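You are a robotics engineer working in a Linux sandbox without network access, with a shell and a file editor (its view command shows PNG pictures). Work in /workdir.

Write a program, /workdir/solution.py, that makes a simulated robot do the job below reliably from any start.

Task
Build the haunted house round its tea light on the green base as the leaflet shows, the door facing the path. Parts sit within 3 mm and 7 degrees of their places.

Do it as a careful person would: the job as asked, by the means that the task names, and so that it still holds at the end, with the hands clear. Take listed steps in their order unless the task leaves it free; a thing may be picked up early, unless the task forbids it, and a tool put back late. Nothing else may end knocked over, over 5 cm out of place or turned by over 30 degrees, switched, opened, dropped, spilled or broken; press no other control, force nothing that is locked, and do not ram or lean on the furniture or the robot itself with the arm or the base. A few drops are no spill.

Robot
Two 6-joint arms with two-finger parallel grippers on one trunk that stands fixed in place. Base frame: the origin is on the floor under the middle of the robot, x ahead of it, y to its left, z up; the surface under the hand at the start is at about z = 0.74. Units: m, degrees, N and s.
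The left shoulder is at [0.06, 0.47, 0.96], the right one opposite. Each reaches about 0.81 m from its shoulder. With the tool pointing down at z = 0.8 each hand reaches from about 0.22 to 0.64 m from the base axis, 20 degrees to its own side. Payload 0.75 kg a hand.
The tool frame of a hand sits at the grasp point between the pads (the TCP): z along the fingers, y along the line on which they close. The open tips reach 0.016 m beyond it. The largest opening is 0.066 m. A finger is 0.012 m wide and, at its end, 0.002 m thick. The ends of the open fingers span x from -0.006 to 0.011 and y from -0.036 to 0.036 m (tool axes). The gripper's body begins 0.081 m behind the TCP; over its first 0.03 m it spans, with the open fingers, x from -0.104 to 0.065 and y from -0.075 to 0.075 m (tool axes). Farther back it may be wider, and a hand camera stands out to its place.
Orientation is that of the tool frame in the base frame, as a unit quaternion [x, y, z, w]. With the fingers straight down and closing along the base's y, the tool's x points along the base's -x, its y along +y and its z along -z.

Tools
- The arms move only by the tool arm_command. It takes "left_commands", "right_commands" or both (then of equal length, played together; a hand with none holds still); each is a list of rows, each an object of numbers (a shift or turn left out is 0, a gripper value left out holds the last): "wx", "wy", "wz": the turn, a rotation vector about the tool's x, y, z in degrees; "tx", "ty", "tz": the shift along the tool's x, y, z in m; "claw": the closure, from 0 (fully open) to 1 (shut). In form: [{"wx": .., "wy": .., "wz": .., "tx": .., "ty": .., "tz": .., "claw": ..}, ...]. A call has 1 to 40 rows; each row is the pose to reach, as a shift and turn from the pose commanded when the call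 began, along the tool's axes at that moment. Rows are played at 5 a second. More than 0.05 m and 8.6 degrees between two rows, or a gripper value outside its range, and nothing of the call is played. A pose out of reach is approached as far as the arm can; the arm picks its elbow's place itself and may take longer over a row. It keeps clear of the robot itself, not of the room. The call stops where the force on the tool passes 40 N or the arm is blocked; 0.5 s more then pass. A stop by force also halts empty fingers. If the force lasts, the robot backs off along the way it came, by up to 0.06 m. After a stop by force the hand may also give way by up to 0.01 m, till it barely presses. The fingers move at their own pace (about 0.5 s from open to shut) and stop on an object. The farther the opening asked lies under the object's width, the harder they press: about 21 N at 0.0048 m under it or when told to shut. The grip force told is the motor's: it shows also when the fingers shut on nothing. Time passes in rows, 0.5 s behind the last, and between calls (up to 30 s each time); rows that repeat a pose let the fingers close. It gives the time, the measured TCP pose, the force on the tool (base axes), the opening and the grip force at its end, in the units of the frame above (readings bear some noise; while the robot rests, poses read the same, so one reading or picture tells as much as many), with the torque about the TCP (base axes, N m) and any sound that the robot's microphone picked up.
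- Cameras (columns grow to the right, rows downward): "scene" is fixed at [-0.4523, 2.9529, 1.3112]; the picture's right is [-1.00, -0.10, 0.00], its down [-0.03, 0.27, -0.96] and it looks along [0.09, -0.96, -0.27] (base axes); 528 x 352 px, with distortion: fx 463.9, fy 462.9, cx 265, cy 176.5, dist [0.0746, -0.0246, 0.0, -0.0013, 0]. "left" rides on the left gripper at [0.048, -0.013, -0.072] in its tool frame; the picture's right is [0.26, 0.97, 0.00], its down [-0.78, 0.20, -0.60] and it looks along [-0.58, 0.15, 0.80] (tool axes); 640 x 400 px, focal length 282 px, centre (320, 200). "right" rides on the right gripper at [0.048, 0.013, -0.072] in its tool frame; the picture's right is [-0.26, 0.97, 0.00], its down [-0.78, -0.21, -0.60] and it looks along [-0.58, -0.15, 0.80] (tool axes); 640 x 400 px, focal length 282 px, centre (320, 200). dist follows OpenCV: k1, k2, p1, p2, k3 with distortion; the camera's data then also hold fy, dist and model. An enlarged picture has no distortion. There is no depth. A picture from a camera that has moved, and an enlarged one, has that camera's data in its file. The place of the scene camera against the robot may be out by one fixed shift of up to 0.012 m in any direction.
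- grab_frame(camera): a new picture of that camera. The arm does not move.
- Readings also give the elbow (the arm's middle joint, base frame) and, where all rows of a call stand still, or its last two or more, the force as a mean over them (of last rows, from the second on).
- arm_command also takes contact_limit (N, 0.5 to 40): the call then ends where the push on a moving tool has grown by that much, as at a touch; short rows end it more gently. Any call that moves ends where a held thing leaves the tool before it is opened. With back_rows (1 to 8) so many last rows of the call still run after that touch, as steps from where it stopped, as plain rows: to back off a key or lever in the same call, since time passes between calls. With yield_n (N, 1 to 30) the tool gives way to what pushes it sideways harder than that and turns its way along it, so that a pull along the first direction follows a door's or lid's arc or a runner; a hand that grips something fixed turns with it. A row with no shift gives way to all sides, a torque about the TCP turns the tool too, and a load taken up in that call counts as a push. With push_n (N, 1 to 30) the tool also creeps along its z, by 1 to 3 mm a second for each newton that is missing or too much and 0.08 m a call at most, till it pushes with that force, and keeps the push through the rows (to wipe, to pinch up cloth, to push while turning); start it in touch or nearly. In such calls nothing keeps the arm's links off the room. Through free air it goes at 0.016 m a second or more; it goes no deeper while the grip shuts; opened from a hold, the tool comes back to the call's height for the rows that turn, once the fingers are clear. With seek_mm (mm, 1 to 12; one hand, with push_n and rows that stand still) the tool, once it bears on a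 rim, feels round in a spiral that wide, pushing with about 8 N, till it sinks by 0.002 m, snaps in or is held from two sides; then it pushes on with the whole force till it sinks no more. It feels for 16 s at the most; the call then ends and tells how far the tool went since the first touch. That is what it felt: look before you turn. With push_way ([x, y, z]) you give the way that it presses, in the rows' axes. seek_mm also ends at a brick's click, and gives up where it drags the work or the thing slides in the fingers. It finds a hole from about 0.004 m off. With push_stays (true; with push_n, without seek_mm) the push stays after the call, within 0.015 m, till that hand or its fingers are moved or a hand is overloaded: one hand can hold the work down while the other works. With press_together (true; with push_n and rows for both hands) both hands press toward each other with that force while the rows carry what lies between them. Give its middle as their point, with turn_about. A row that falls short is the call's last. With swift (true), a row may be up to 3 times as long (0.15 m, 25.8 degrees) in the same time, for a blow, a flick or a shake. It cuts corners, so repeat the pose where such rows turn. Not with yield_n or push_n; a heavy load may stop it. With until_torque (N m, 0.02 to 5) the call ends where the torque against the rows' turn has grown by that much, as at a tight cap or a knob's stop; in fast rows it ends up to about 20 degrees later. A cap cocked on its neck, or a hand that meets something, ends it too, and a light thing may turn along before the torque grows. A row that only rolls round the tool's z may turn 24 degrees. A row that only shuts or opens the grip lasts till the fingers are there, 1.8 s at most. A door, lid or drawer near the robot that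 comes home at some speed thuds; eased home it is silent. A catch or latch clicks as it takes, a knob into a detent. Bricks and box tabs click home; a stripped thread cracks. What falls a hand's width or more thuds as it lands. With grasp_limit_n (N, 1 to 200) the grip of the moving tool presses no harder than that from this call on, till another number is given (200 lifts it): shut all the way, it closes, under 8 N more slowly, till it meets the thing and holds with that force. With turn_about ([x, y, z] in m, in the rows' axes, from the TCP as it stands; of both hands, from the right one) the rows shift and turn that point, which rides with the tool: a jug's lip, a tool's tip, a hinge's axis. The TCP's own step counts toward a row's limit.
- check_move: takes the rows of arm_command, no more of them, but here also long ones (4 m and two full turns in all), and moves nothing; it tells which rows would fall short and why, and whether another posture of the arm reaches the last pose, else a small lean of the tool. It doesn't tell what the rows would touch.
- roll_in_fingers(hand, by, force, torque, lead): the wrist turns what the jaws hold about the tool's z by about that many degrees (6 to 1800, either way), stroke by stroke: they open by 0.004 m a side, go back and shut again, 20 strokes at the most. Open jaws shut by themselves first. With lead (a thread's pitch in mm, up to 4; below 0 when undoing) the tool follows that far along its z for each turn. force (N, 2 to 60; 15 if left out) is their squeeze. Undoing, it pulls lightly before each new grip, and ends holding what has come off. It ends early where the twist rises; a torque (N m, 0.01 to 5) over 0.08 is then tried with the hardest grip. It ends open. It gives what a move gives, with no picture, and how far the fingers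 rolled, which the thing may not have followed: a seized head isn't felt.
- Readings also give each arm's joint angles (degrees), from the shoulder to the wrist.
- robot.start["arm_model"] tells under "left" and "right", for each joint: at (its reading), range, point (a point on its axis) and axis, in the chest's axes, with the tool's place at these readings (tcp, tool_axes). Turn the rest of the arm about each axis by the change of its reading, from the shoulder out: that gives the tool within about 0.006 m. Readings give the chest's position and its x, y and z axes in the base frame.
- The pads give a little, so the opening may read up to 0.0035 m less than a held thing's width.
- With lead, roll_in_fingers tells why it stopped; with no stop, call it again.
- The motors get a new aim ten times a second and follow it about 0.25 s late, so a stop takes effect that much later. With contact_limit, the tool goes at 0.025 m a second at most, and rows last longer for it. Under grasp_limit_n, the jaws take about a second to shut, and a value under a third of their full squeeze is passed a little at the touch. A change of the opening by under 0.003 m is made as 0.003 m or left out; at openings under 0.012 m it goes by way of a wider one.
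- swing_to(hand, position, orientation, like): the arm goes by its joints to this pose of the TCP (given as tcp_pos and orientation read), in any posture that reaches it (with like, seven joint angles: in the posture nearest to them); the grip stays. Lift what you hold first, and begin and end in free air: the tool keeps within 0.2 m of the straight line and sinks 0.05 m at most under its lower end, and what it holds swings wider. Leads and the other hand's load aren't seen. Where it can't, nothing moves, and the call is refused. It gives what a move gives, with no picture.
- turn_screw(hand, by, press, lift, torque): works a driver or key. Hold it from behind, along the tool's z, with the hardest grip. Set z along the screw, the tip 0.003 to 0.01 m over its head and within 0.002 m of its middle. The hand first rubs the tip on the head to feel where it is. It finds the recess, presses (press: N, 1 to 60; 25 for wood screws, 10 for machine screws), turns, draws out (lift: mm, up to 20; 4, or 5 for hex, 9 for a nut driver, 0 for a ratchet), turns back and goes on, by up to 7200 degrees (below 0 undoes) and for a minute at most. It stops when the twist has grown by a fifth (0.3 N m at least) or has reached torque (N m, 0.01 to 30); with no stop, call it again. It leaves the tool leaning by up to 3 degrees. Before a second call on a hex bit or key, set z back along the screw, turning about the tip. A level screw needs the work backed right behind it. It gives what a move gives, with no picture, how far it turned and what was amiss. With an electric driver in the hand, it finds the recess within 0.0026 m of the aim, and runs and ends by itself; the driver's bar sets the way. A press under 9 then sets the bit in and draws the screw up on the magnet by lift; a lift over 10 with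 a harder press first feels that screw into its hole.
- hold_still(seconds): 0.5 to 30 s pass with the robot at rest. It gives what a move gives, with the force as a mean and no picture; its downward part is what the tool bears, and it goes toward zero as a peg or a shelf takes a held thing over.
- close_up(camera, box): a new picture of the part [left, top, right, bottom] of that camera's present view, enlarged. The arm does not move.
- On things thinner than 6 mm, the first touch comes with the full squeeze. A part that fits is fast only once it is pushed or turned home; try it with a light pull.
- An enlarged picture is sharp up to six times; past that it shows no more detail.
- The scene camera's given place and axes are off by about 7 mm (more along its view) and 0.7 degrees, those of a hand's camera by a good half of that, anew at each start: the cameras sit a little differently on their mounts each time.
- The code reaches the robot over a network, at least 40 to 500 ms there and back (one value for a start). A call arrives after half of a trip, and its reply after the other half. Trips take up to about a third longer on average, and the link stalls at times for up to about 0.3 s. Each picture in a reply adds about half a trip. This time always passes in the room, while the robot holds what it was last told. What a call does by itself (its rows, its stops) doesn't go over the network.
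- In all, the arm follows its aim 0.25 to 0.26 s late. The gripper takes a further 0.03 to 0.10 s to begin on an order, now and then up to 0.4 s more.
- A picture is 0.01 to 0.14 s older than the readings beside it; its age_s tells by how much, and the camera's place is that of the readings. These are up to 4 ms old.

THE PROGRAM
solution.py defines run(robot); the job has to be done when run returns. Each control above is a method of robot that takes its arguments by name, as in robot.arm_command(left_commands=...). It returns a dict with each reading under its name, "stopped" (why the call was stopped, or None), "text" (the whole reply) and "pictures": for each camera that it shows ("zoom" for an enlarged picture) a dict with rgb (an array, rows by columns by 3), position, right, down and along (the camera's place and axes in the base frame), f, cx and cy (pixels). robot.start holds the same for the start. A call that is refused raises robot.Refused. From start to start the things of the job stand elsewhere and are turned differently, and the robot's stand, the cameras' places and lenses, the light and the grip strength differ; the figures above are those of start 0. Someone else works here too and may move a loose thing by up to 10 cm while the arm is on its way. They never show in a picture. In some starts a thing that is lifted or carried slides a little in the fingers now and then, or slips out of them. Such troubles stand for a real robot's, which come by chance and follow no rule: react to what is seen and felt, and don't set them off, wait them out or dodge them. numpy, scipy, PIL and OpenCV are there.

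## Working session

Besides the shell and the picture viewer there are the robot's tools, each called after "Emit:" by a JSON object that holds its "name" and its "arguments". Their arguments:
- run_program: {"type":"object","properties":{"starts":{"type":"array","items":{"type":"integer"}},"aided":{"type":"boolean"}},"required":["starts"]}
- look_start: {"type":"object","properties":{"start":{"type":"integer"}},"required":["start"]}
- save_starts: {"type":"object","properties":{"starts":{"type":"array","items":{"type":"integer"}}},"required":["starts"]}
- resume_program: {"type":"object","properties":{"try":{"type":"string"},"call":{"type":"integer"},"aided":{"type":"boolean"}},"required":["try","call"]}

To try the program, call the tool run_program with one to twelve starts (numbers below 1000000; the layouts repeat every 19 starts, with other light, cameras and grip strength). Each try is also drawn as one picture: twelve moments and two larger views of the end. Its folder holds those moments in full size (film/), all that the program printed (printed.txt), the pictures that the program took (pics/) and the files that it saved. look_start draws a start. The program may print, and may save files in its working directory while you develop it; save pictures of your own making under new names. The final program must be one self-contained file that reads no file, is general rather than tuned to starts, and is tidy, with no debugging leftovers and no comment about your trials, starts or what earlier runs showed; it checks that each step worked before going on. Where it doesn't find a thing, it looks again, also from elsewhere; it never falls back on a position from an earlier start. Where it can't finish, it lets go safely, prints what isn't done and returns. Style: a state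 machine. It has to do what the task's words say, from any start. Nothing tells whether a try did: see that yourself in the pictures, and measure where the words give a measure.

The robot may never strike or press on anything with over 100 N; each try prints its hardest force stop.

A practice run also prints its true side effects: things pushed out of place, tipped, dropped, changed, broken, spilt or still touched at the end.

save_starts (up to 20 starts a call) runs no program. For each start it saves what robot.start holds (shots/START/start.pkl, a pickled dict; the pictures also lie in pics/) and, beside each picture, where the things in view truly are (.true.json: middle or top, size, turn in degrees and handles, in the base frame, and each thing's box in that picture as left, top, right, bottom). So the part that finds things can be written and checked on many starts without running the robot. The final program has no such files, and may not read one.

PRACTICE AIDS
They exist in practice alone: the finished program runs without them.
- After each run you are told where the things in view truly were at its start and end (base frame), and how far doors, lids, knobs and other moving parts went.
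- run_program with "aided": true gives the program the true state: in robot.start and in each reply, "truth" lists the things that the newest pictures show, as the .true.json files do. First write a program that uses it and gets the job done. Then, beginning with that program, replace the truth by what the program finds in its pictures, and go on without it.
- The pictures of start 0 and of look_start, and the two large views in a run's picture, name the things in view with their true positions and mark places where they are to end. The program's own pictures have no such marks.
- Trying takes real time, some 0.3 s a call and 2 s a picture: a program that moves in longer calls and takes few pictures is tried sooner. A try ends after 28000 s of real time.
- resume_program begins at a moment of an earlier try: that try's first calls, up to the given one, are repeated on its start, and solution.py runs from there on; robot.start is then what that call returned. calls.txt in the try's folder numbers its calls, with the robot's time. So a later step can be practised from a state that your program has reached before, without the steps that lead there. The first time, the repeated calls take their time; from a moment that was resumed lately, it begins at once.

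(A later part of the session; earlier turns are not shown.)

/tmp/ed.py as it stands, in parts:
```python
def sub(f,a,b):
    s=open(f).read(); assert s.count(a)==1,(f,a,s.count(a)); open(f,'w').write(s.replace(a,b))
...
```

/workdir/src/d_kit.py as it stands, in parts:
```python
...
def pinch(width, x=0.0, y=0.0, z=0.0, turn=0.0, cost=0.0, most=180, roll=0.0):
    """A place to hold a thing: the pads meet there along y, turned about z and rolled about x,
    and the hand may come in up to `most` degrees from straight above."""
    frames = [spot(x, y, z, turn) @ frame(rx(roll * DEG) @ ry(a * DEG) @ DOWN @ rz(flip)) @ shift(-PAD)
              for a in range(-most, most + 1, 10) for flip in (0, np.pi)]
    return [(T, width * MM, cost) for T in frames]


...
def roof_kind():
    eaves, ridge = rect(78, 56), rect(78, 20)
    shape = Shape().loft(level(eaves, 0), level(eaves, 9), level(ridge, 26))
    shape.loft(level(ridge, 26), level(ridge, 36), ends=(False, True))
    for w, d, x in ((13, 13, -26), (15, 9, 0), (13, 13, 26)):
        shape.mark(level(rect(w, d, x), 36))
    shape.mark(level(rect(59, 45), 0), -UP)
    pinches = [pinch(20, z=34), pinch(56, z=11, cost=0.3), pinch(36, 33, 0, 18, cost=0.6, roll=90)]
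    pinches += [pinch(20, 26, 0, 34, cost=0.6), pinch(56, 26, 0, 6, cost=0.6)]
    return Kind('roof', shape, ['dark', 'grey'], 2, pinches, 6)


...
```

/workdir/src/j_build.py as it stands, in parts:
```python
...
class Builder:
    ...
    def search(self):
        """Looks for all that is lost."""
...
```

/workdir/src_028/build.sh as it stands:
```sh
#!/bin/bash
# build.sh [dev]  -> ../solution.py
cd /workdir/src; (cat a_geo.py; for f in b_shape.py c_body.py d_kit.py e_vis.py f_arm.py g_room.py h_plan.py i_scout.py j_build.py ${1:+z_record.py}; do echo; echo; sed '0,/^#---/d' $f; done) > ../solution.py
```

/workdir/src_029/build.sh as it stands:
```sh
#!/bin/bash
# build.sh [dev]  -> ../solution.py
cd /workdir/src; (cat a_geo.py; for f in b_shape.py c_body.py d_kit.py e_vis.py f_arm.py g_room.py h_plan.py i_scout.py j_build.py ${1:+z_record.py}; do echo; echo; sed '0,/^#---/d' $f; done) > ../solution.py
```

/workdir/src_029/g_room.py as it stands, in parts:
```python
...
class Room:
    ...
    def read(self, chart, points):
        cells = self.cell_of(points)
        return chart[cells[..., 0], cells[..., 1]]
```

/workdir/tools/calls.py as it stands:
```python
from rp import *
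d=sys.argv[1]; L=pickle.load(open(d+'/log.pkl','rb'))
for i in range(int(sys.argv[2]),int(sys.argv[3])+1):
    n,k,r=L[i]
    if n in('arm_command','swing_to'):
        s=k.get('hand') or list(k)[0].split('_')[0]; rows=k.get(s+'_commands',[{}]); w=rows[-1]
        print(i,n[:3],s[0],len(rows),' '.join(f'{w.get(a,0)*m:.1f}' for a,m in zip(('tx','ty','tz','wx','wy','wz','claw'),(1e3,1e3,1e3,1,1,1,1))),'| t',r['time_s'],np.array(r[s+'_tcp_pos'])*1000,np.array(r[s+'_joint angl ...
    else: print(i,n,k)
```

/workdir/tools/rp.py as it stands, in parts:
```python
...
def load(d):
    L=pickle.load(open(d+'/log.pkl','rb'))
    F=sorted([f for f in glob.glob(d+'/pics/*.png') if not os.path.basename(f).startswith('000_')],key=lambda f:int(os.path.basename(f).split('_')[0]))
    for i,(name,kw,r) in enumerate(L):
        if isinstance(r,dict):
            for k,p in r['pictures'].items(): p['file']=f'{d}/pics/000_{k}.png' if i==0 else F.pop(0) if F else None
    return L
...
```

```bash
cd /workdir/tools; python calls.py ../runs/029_start134 446 460; python calls.py ../runs/028_start118 455 463; sed -n 1,20p ../src/c_body.py; grep -n "roof" ../runs/029_start134/trace.txt | head -12 | cut -c1-250
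```

```text
446 arm l 1 0.0 0.0 0.0 0.0 0.0 0.0 0.5 | t 801.8 [467.3 379.  800.1] [  14.4   28.1  103.    -4.9   49.8 -146.2] F [ 1.8 -0.1  1.7] w 0.0309 0.0  
447 arm l 6 7.9 1.5 -37.8 -1.3 2.4 -0.3 0.0 | t 803.6 [467.8 378.3 820.2] [  14.4   25.7  102.3   -4.6   52.8 -146.7] F [-0.8  0.  -2.6] w 0.0309 0.0  
448 arm l 4 -5.7 0.5 18.6 0.5 -2.0 -0.1 0.0 | t 805.1 [468.7 377.6 818.6] [  14.4   26.   102.2   -4.4   52.3 -146.4] F [-2.6  1.   2.1] w 0.0309 0.0  
449 arm l 5 -5.0 -1.0 22.9 0.3 -0.7 0.3 0.0 | t 806.7 [466.9 376.7 798.3] [  14.4   28.3  103.    -4.1   49.5 -146.4] F [ 1.3 -0.8  1.2] w 0.0309 0.1  
450 arm l 3 0.8 -0.9 10.8 0.0 0.0 0.0 0.0 | t 808.0 [467.1 376.7 786.5] [  14.4   29.8  103.2   -4.1   47.8 -146.4] F [ 0.9 -0.8  1.5] w 0.0309 0.1  
451 arm l 2 -0.2 0.5 5.2 0.0 0.0 0.0 0.0 | t 809.0 [467.  376.6 782.5] [  14.4   30.3  103.3   -4.1   47.2 -146.4] F [1.3 0.  1.4] w 0.0309 0.0  
452 arm l 1 0.9 0.5 0.7 0.0 0.0 0.0 0.0 | t 809.9 [466.7 376.8 781.3] [  14.3   30.5  103.3   -4.1   47.1 -146.4] F [-1.1 -0.7  1.6] w 0.0309 0.1  
453 arm l 1 0.0 0.0 0.0 0.0 0.0 0.0 1.0 | t 810.7 [467.  376.7 781.5] [  14.3   30.4  103.3   -3.9   47.  -146.3] F [ 0.9 -0.5  5.2] w 0.0189 33.1 stopped in row 1 (left hand): the force  
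454 swi l 1 0.0 0.0 0.0 0.0 0.0 0.0 0.0 | t 811.6 [466.7 376.4 781.8] [  14.3   30.4  103.3   -3.8   47.1 -146.5] F [-1.7  0.7 -0.8] w 0.0202 0.2  
455 arm l 7 4.8 -0.9 -49.5 -0.3 1.1 -0.4 0.0 | t 813.6 [468.4 376.8 823.3] [  14.3   25.6  101.9   -3.9   53.4 -146.5] F [-0.9  0.3 -2.7] w 0.02 0.0  
456 arm l 1 0.0 0.0 0.0 0.0 0.0 0.0 0.0 | t 814.7 [469.3 377.1 825.4] [  14.2   25.3  101.9   -3.7   53.3 -146.7] F [ 2.5 -1.1 -2.9] w 0.0659 0.1  
457 arm r 5 -8.5 -15.7 -20.0 -0.5 -0.0 0.8 0.0 | t 816.3 [ 181.4  -62.1 1013.6] [ 93.6   6.1 104.6 -52.2  68.6  26.1] F [ 0.4 -0.4 -1.7] w 0.066 0.1  
458 arm r 1 0.0 0.0 0.0 0.0 0.0 0.0 0.0 | t 817.2 [ 181.3  -62.  1013.9] [ 93.7   6.  104.6 -52.2  68.7  26.1] F [-0.1  0.7 -2. ] w 0.066 0.1  
459 arm l 10 -120.5 123.6 -166.1 -27.4 1.5 -11.3 0.0 | t 819.9 [391.8 214.6 984.7] [  32.8   -0.5  108.8   13.3   49.9 -126.1] F [ 4.3 -2.2  0.5] w 0.0659 0.1  
460 close_up {'camera': 'left', 'box': [145, 23, 423, 197]}
455 arm l 6 -0.3 -1.9 -33.7 0.3 -2.8 -0.3 0.0 | t 746.6 [341.1 446.6 819.9] [  3.3  15.  122.8   2.4  58.1   7.2] F [-0.8  0.8 -2.3] w 0.0311 0.1  
456 arm l 4 5.9 0.3 17.7 -0.9 2.6 0.4 0.0 | t 748.0 [339.2 446.5 815.7] [  3.5  15.7 123.    2.2  57.8   7.4] F [0.4 0.  2.4] w 0.0311 0.0  
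457 arm l 5 -5.8 -0.5 19.1 0.1 0.0 0.4 0.0 | t 749.6 [339.3 445.6 795.9] [  3.7  19.  123.2   2.2  54.6   7.2] F [ 0.9 -0.3  1.4] w 0.0311 0.1  
458 arm l 3 -8.0 -0.5 7.9 0.0 0.0 0.0 0.0 | t 750.8 [337.6 445.7 784.1] [  3.7  21.2 123.1   2.2  53.3   7. ] F [-2.9  0.5  1.8] w 0.0311 0.1  
459 arm l 2 3.9 0.5 8.2 0.0 0.0 0.0 0.0 | t 751.8 [339.6 445.8 779.3] [  3.7  21.7 123.4   2.2  51.6   7. ] F [1.3 0.5 2.3] w 0.0311 0.1  
460 arm l 1 1.6 0.2 0.5 0.0 0.0 0.0 0.0 | t 752.5 [337.5 446.1 778.6] [  3.7  21.7 123.7   2.2  51.5   7. ] F [ 0.7 -0.4  2.1] w 0.0311 0.1  
461 arm l 1 0.0 0.0 0.0 0.0 0.0 0.0 1.0 | t 753.4 [337.  446.2 778.8] [  3.6  21.7 123.8   2.3  51.5   6.9] F [-1.   0.3  4.6] w 0.0189 28.6 stopped in row 1 (left hand): the force  
462 swi l 1 0.0 0.0 0.0 0.0 0.0 0.0 0.0 | t 754.2 [337.2 446.1 778.9] [  3.7  21.6 123.8   2.2  51.6   7. ] F [-0.4  0.9 -0.7] w 0.0203 0.9  
463 arm l 7 9.1 0.1 -46.2 0.1 -1.2 -0.4 0.0 | t 756.4 [340.  446.1 822.7] [  3.6  14.5 122.9   2.2  58.6   7.3] F [ 0.3  0.1 -2.4] w 0.0199 0.0  
from b_shape import *
#---
# ---------------------------------------------------------------- the robot's geometry

SIDES = ('left', 'right')
OUTWARD = {'left': 1, 'right': -1}
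SHOULDER = {side: np.array([0.06, 0.47 * OUTWARD[side], 0.96]) for side in SIDES}
UPPER, UPPER_BEND, FORE, HAND = 0.3059, 11.22 * DEG, 0.3, 0.2
MOUNT = {'left': twist(np.r_[0.0483, -0.0129, -0.07245, np.radians([-31.16, -23.97, 72.44])]),
         'right': twist(np.r_[0.0483, 0.0129, -0.07245, np.radians([-25.67, -33.42, 100.85])])}
FOCAL = 282.0
DOWN = np.diag([-1.0, 1.0, -1.0])
WIDEST = 0.066
PAD = np.array([0.003, 0.0, 0.008])             # where the fingers hold, in the tool's frame
FINGER = np.array([[16.4, -2, 8.5, 1], [-20, -14, 15.6, 17.6], [-45, -26, 26, 25], [-75, -26, 26, 25]])
JOINT_RANGE = np.radians([[-130, -90, 32, -168, 12, -168], [130, 69.8, 151, 168, 120, 168]])
JOINT_EASE = np.radians([10, 8, 26, 10, 22, 10])


def ease(q):
31:  47    cand roof [473 372 740] l0 s0.83 w7.4 t0.99 | [246 233 778] l90 s0.41 w-2.3 t0.29 | [266 -429 779] l90 s0.32 w-3.5 t0.91
285: 443 == approach t=790 cpu=97 roof left cost 0.00 tilt 0 w 20+11 at [473.3 372.3 739.7] 20 to [402.5 78.5 863.6]
286: 445    fit roof: s0.93 n317 d[-0.2 0.6 0.0][-0.3 0.1 0.0]
287: 445    refit roof True [472.9 372.8 739.8] 19.7 lean 0.3
301: 462 == approach t=822 cpu=99 roof left cost 0.00 tilt 0 w 20+11 at [472.9 372.8 739.8] 20 to [402.1 79.1 864.1]
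302: 465    fit roof: s0.82 n338 d[0.7 -0.6 0.7][0.2 -0.3 0.0]
303: 465    refit roof True [473.8 372.5 740.4] 19.7 lean 0.2
309: 477    fit roof: s0.85 n401 d[-0.6 0.1 -8.2][-0.2 0.4 -0.2]
317: 493    fit roof: s0.92 n482 d[0.0 0.1 0.2][0.1 0.2 0.1]
330: 510    fit roof: s0.97 n494 d[0.4 -0.1 -0.3][0.2 -0.2 -0.1]
335: 526    fit roof: s0.95 n459 d[-0.0 0.3 -0.0][0.1 0.1 -0.0]
336: 526    fit roof: s0.95 n459 d[-0.0 -0.0 0.1][0.0 -0.0 -0.0]
```

```bash
cd /workdir/tools; sed -n 300,340p ../runs/029_start134/trace.txt | cut -c1-200; python calls.py ../runs/029_start134 466 478 | cut -c1-200
```

```text
 462 == choose t=822 cpu=99
 462 == approach t=822 cpu=99 roof left cost 0.00 tilt 0 w 20+11 at [472.9 372.8 739.8] 20 to [402.1 79.1 864.1]
 465    fit roof: s0.82 n338 d[0.7 -0.6 0.7][0.2 -0.3 0.0]
 465    refit roof True [473.8 372.5 740.4] 19.7 lean 0.2
 465 == grasp t=832 cpu=100
 469    homed [0.81 0.40 1.47] in 0
 472    homed [0.55 0.59 -0.10] in 3
 473 == carry t=842 cpu=100 width 18.9
 475 == aim t=851 cpu=101 width 18.9
 477    fit roof: s0.85 n401 d[-0.6 0.1 -8.2][-0.2 0.4 -0.2]
 477    fit upper storey: s0.91 n342 d[0.6 0.5 -0.1][-0.2 -0.0 -0.0]
 477 == insert t=851 cpu=101
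 488    lower e6 left 0.8 n10 [0.5 0.4 7.3]-1.2 [0.9 0.1 3.1]-0.7 [1.1 -0.1 3.1]0.7 [1.4 -0.5 3.0]1.5 [0.2 0.3 0.2]1.0 [0.0 0.5 -0.9]0.7 [0.3 0.3 -1.0]0.0 [0.0 0.3 -3.7]0.6 [0.2 0.4 -4.9]1.2 [0.4 0.3 
 488 == release t=863 cpu=101
 491 == check t=867 cpu=101
 493    fit upper storey: s0.98 n316 d[-0.2 0.3 -0.4][-0.1 -0.1 0.1]
 493    fit upper storey: s0.98 n316 d[0.1 -0.0 0.1][0.1 0.1 -0.1]
 493    fit roof: s0.92 n482 d[0.0 0.1 0.2][0.1 0.2 0.1]
 493    gauge 11
 493 == choose t=867 cpu=101
 493 == approach t=867 cpu=102 chimney left cost 0.09 tilt 30 w 15+11 at [293.0 -136.0 739.6] 20 to [405.0 104.6 889.6]
 493    no way left [-50 35 61 4 86 -135] [-70 55 62 2 33 3]
 498    fit chimney: s0.85 n89 d[-0.1 -0.7 -0.8][0.2 -0.3 -0.7]
 498    refit chimney True [293.2 -136.8 738.9] 18.9 lean 0.3
 498 == grasp t=887 cpu=103
 502    homed [-1.18 0.59 -1.69] in 0
 505    homed [-0.39 -0.53 -0.31] in 3
 506 == carry t=898 cpu=103 width 13.9
 508 == aim t=906 cpu=103 width 13.8
 510    fit chimney: s0.87 n129 d[-0.2 -0.6 0.3][-0.4 -0.2 -0.3]
 510    fit roof: s0.97 n494 d[0.4 -0.1 -0.3][0.2 -0.2 -0.1]
 510 == insert t=906 cpu=104
 521    lower e10 left 0.3 n10 [-1.8 -0.1 9.9]1.8 [-0.2 -0.7 5.5]1.6 [0.2 0.3 3.2]1.8 [0.5 0.4 2.0]1.8 [0.8 0.7 -0.1]0.9 [0.2 0.3 -0.2]1.6 [0.3 0.1 -0.8]1.3 [0.6 -0.1 -2.2]1.4 [0.2 0.3 -8.0]-0.9 [0.5 
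 521 == release t=918 cpu=104
 524 == check t=922 cpu=104
 526    fit roof: s0.95 n459 d[-0.0 0.3 -0.0][0.1 0.1 -0.0]
 526    fit roof: s0.95 n459 d[-0.0 -0.0 0.1][0.0 -0.0 -0.0]
 526    fit chimney: s0.94 n154 d[-0.1 -0.2 0.1][-0.5 0.3 0.6]
 526    gauge 11
 526 == choose t=922 cpu=104
 526 == approach t=922 cpu=105 chimney right cost 0.90 tilt 60 w 15+11 at [662.7 -94.4 741.1] 61 to [401.5 52.4 889.2]
466 arm l 1 0.0 0.0 0.0 0.0 0.0 0.0 0.5 | t 833.4 [473.1 379.6 801. ] [ 13.9  28.8 101.4  -4.4  50.7  33.2] F [ 0.4 -0.2  1.8] w 0.0309 0.1  
467 arm l 6 -8.9 -2.1 -39.1 1.2 -2.3 -0.3 0.0 | t 835.2 [472.8 381.1 822.2] [ 13.8  26.2 100.9  -4.1  53.8  32.9] F [-1.5 -0.3 -2.8] w 0.0309 0.1  
468 arm l 4 4.9 -1.5 18.7 -1.1 1.3 0.4 0.0 | t 836.7 [473.8 379.1 818.1] [ 14.1  26.8 100.9  -4.6  53.2  33.4] F [-1.   1.7  1.3] w 0.0309 0.1  
469 arm l 5 5.6 1.1 23.2 -0.3 0.8 0.2 0.0 | t 838.3 [473.8 378.8 798.9] [ 14.1  29.1 101.4  -4.7  50.3  33.5] F [1.7 0.1 1.4] w 0.0309 0.0  
470 arm l 3 -0.8 -0.5 10.6 0.0 0.0 0.0 0.0 | t 839.6 [473.8 378.8 788.1] [ 14.1  30.5 101.5  -4.8  49.   33.5] F [0.7 0.5 0.9] w 0.0309 0.0  
471 arm l 2 0.1 -0.5 5.7 0.0 0.0 0.0 0.0 | t 840.6 [474.2 378.6 781.8] [ 14.1  31.4 101.5  -4.8  48.1  33.5] F [0.  0.2 1.7] w 0.0309 0.0  
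472 arm l 1 -2.1 -1.1 -3.1 0.0 0.0 0.0 0.0 | t 841.5 [473.7 378.8 781.2] [ 14.1  31.4 101.5  -4.8  48.3  33.5] F [-3.5  0.6  0.6] w 0.0309 0.1  
473 arm l 1 0.0 0.0 0.0 0.0 0.0 0.0 1.0 | t 842.5 [473.7 378.7 782.2] [ 14.1  31.4 101.3  -4.8  48.5  33.5] F [-2.7  0.3  1.9] w 0.0189 33.3  
474 arm l 7 -6.6 1.3 -56.6 0.9 -2.0 -0.3 0.0 | t 844.9 [473.6 379.1 823.1] [ 14.3  26.4 100.4  -5.   54.4  33.5] F [-0.8  0.1 -3.3] w 0.0189 32.9  
475 arm l 27 152.1 -249.2 -138.7 2.4 0.4 -68.6 0.0 | t 851.0 [403.   88.5 937.9] [ 49.8  34.5  62.4  -4.5  84.2 135.2] F [ 5.1 -6.  -0.2] w 0.0189 32.8  
476 grab_frame {'camera': 'left'}
477 close_up {'camera': 'right', 'box': [221, 24, 454, 169]}
478 arm l 9 -0.3 -0.1 26.5 -1.5 -1.0 -0.2 0.0 | t 854.2 [404.3  87.9 931.9] [ 49.5  34.7  63.3  -4.   82.8 135.3] F [ 0.3 -2.   1.3] w 0.0189 32.7  
```

```bash
cd /workdir/tools; python - <<'E'
from rp import *
import glob
for d in sorted(glob.glob('../runs/02[789]_*')):
    try: L=pickle.load(open(d+'/log.pkl','rb')); T=open(d+'/trace.txt').read().split('\n')
    except Exception as e: continue
    for j,l in enumerate(T):
        if '== approach' in l and ' roof ' in l:
            tilt=re.search(r'tilt (\d+) w (\d+)',l).groups()
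            for m in T[j:j+12]:
                if '== carry' in m:
                    i=int(m.split()[0]); n,k,r=L[i]; s=list(k)[0].split('_')[0]; p=L[i-1][2]
                    dd=[x for x in T[j:j+24] if 'fit roof' in x]
                    print(d[8:],tilt,(np.array(r[s+'_tcp_pos'])-p[s+'_tcp_pos']).round(4)*1000,r[s+'_contact_force'][2]-p[s+'_contact_force'][2], dd[1].split('d[')[1] if len(dd)>1 else ''); break
E
```

```text
Traceback (most recent call last):
  File "<stdin>", line 13, in <module>
IndexError: list index out of range
```

```bash
cd /workdir/tools; python - <<'E'
from rp import *
import glob
for d in sorted(glob.glob('../runs/02[789]_*')):
    try: L=pickle.load(open(d+'/log.pkl','rb')); T=open(d+'/trace.txt').read().split('\n')
    except Exception as e: continue
    for j,l in enumerate(T):
        if '== approach' in l and ' roof ' in l:
            tilt=re.search(r'tilt (\d+) w (\d+)',l).groups()
            for m in T[j:j+12]:
                if '== carry' in m:
                    i=int(m.split()[0]); n,k,r=L[i]; s=list(k)[0].split('_')[0]; p=L[i-1][2]
                    dd=[x for x in T[j:j+24] if 'fit roof' in x]
                    print(d[8:],tilt,(np.array(r[s+'_tcp_pos'])-p[s+'_tcp_pos']).round(4)*1000,round(r[s+'_contact_force'][2]-p[s+'_contact_force'][2],1), dd[1].split('roof:')[-1] if len(dd)>1 else ''); break
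E
```

```text
027_start100 ('30', '20') [0.6 0.1 1.2] 8.6  434    refit roof True [368.0 312.7 741.2] 128.1 lean 0.3
027_start101 ('20', '20') [0.6 0.3 0.9] 6.3  400    refit roof True [512.6 397.6 739.9] 171.4 lean 0.2
027_start102 ('0', '20') [0.1 0.2 0.3] 8.0  403    refit roof True [433.4 454.3 738.8] -2.6 lean 1.0
027_start103 ('0', '20') [ 0.4 -0.1 -0.1] 6.6  405    refit roof True [537.1 432.4 740.1] 101.0 lean 0.5
027_start105 ('20', '20') [ 0.8 -0.4  2.9] 4.0  418    refit roof True [659.2 436.5 739.5] 139.7 lean 0.6
027_start106 ('30', '20') [ 0.6 -0.5 -0.1] 6.4  426    refit roof True [293.8 385.8 740.9] 40.7 lean 0.3
027_start107 ('30', '20') [1.2 0.2 1.4] 5.4  399    refit roof True [557.0 310.9 739.6] 42.7 lean 0.3
027_start108 ('0', '20') [0.4 0.1 0.5] 9.6  422    refit roof True [483.2 505.1 740.0] 68.7 lean 0.7
027_start109 ('0', '20') [ 0.   0.  -0.2] 3.8   54    refit roof True [371.2 96.6 741.4] 2.7 lean 0.1
027_start109 ('10', '20') [ 0.  -0.2  0.3] 13.8  492    refit roof True [421.5 374.2 741.2] 2.4 lean 0.0
027_start110 ('10', '20') [ 0.6  0.1 -1.1] 0.4  387    refit roof True [560.2 370.5 740.3] 69.6 lean 0.2
027_start111 ('0', '20') [ 0.9 -0.2 -0.1] 1.7  401    refit roof True [466.4 336.2 740.1] 88.1 lean 0.3
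028_start112 ('20', '20') [0.7 0.2 1. ] 9.2  476    refit roof True [532.6 323.8 739.7] 117.8 lean 0.1
028_start113 ('10', '20') [ 1.  -0.1 -0.5] -0.2  416    refit roof True [400.1 404.0 740.6] 53.5 lean 0.1
028_start114 ('20', '20') [0.5 0.7 2.9] 3.8  460    refit roof True [364.7 328.5 739.4] 33.9 lean 0.1
028_start115 ('0', '20') [-0.1  0.2 -0.1] 4.3  422    refit roof True [472.8 372.5 740.1] 19.6 lean 0.3
028_start116 ('0', '20') [0.4 0.2 0.6] 10.5  456    refit roof True [422.6 318.5 738.9] 156.7 lean 1.1
028_start117 ('0', '20') [0.9 0.7 0.1] -0.9  683    refit roof True [583.4 419.6 739.9] 168.9 lean 0.1
028_start118 ('40', '20') [-0.5  0.   1.1] 1.9  468    refit roof True [326.6 445.8 741.1] 9.0 lean 0.4
028_start119 ('30', '20') [-0.2  0.2  0.2] 12.6  416    refit roof True [325.1 347.1 740.5] 129.5 lean 0.2
028_start120 ('20', '20') [0.1 0.3 1.5] 9.5  422    refit roof True [511.9 397.7 739.5] 171.4 lean 0.2
028_start121 ('0', '20') [1.2 0.2 0.3] 1.0  421    refit roof True [432.4 453.4 739.8] -2.5 lean 0.3
028_start130 ('0', '20') [ 0.   0.1 -0.2] 5.0  475    refit roof True [467.2 336.7 740.5] 88.0 lean 0.6
029_start131 ('10', '20') [ 1.  -0.3  2.3] 4.0  435    refit roof True [532.2 323.8 739.5] 117.8 lean 0.2
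029_start132 ('10', '20') [ 0.6 -0.3 -0.3] -0.3  416    refit roof True [398.9 403.9 740.2] 53.6 lean 0.2
029_start133 ('30', '20') [ 0.3 -0.6  1.3] 11.0  440    refit roof True [364.5 328.3 740.1] 33.8 lean 0.0
029_start134 ('0', '20') [ 0.  -0.1  1. ] 1.3  465    refit roof True [473.8 372.5 740.4] 19.7 lean 0.2
029_start135 ('0', '20') [-0.3  0.3 -0.5] 7.0  409    refit roof True [383.2 406.9 739.8] 153.6 lean 0.3
029_start136 ('0', '20') [-0.2 -0.1 -1. ] 4.1  416    refit roof True [582.7 419.4 739.4] 168.8 lean 0.2
029_start137 ('20', '20') [-0.2  0.   0.2] 10.6  468    refit roof True [325.3 445.9 740.7] 9.0 lean 0.3
029_start138 ('30', '20') [-0.2  0.   1.2] 9.8  404    refit roof True [367.6 312.6 740.3] 128.1 lean 0.2
029_start139 ('20', '20') [ 0.7 -0.2  2.5] 6.3  445    refit roof True [512.2 397.7 738.9] 171.3 lean 0.2
029_start140 ('0', '20') [0.4 0.  0.5] 6.1  401    refit roof True [432.5 453.9 739.9] -2.5 lean 0.3
029_start141 ('0', '20') [ 1.4 -0.2  1.9] 2.5  397    refit roof True [537.0 432.8 739.6] 101.1 lean 0.5
029_start142 ('0', '20') [ 0.8  0.6 -0.1] 0.7  432    refit roof True [474.7 392.3 739.2] 2.7 lean 0.6
```

```bash
cd /workdir/src; python - <<'E'
exec(open('/tmp/ed.py').read())
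sub('d_kit.py',"pinches = [pinch(20, z=34), ","pinches = [pinch(20, z=35.5), ")
sub('d_kit.py',"[pinch(20, 26, 0, 34, cost=0.6)","[pinch(20, 26, 0, 35.5, cost=0.6)")
E
./build.sh dev; cd ..; rm -rf src_032; cp -r src src_032; python -c "import solution"; grep -n "_DROPS" src/z_record.py
```

```text
78:_DROPS = 0
82:    due = [kinds[k] for k in rng.permutation(len(kinds))[:_DROPS]]; play = Arm.play
99:    if _DROPS: _inject(robot)
```

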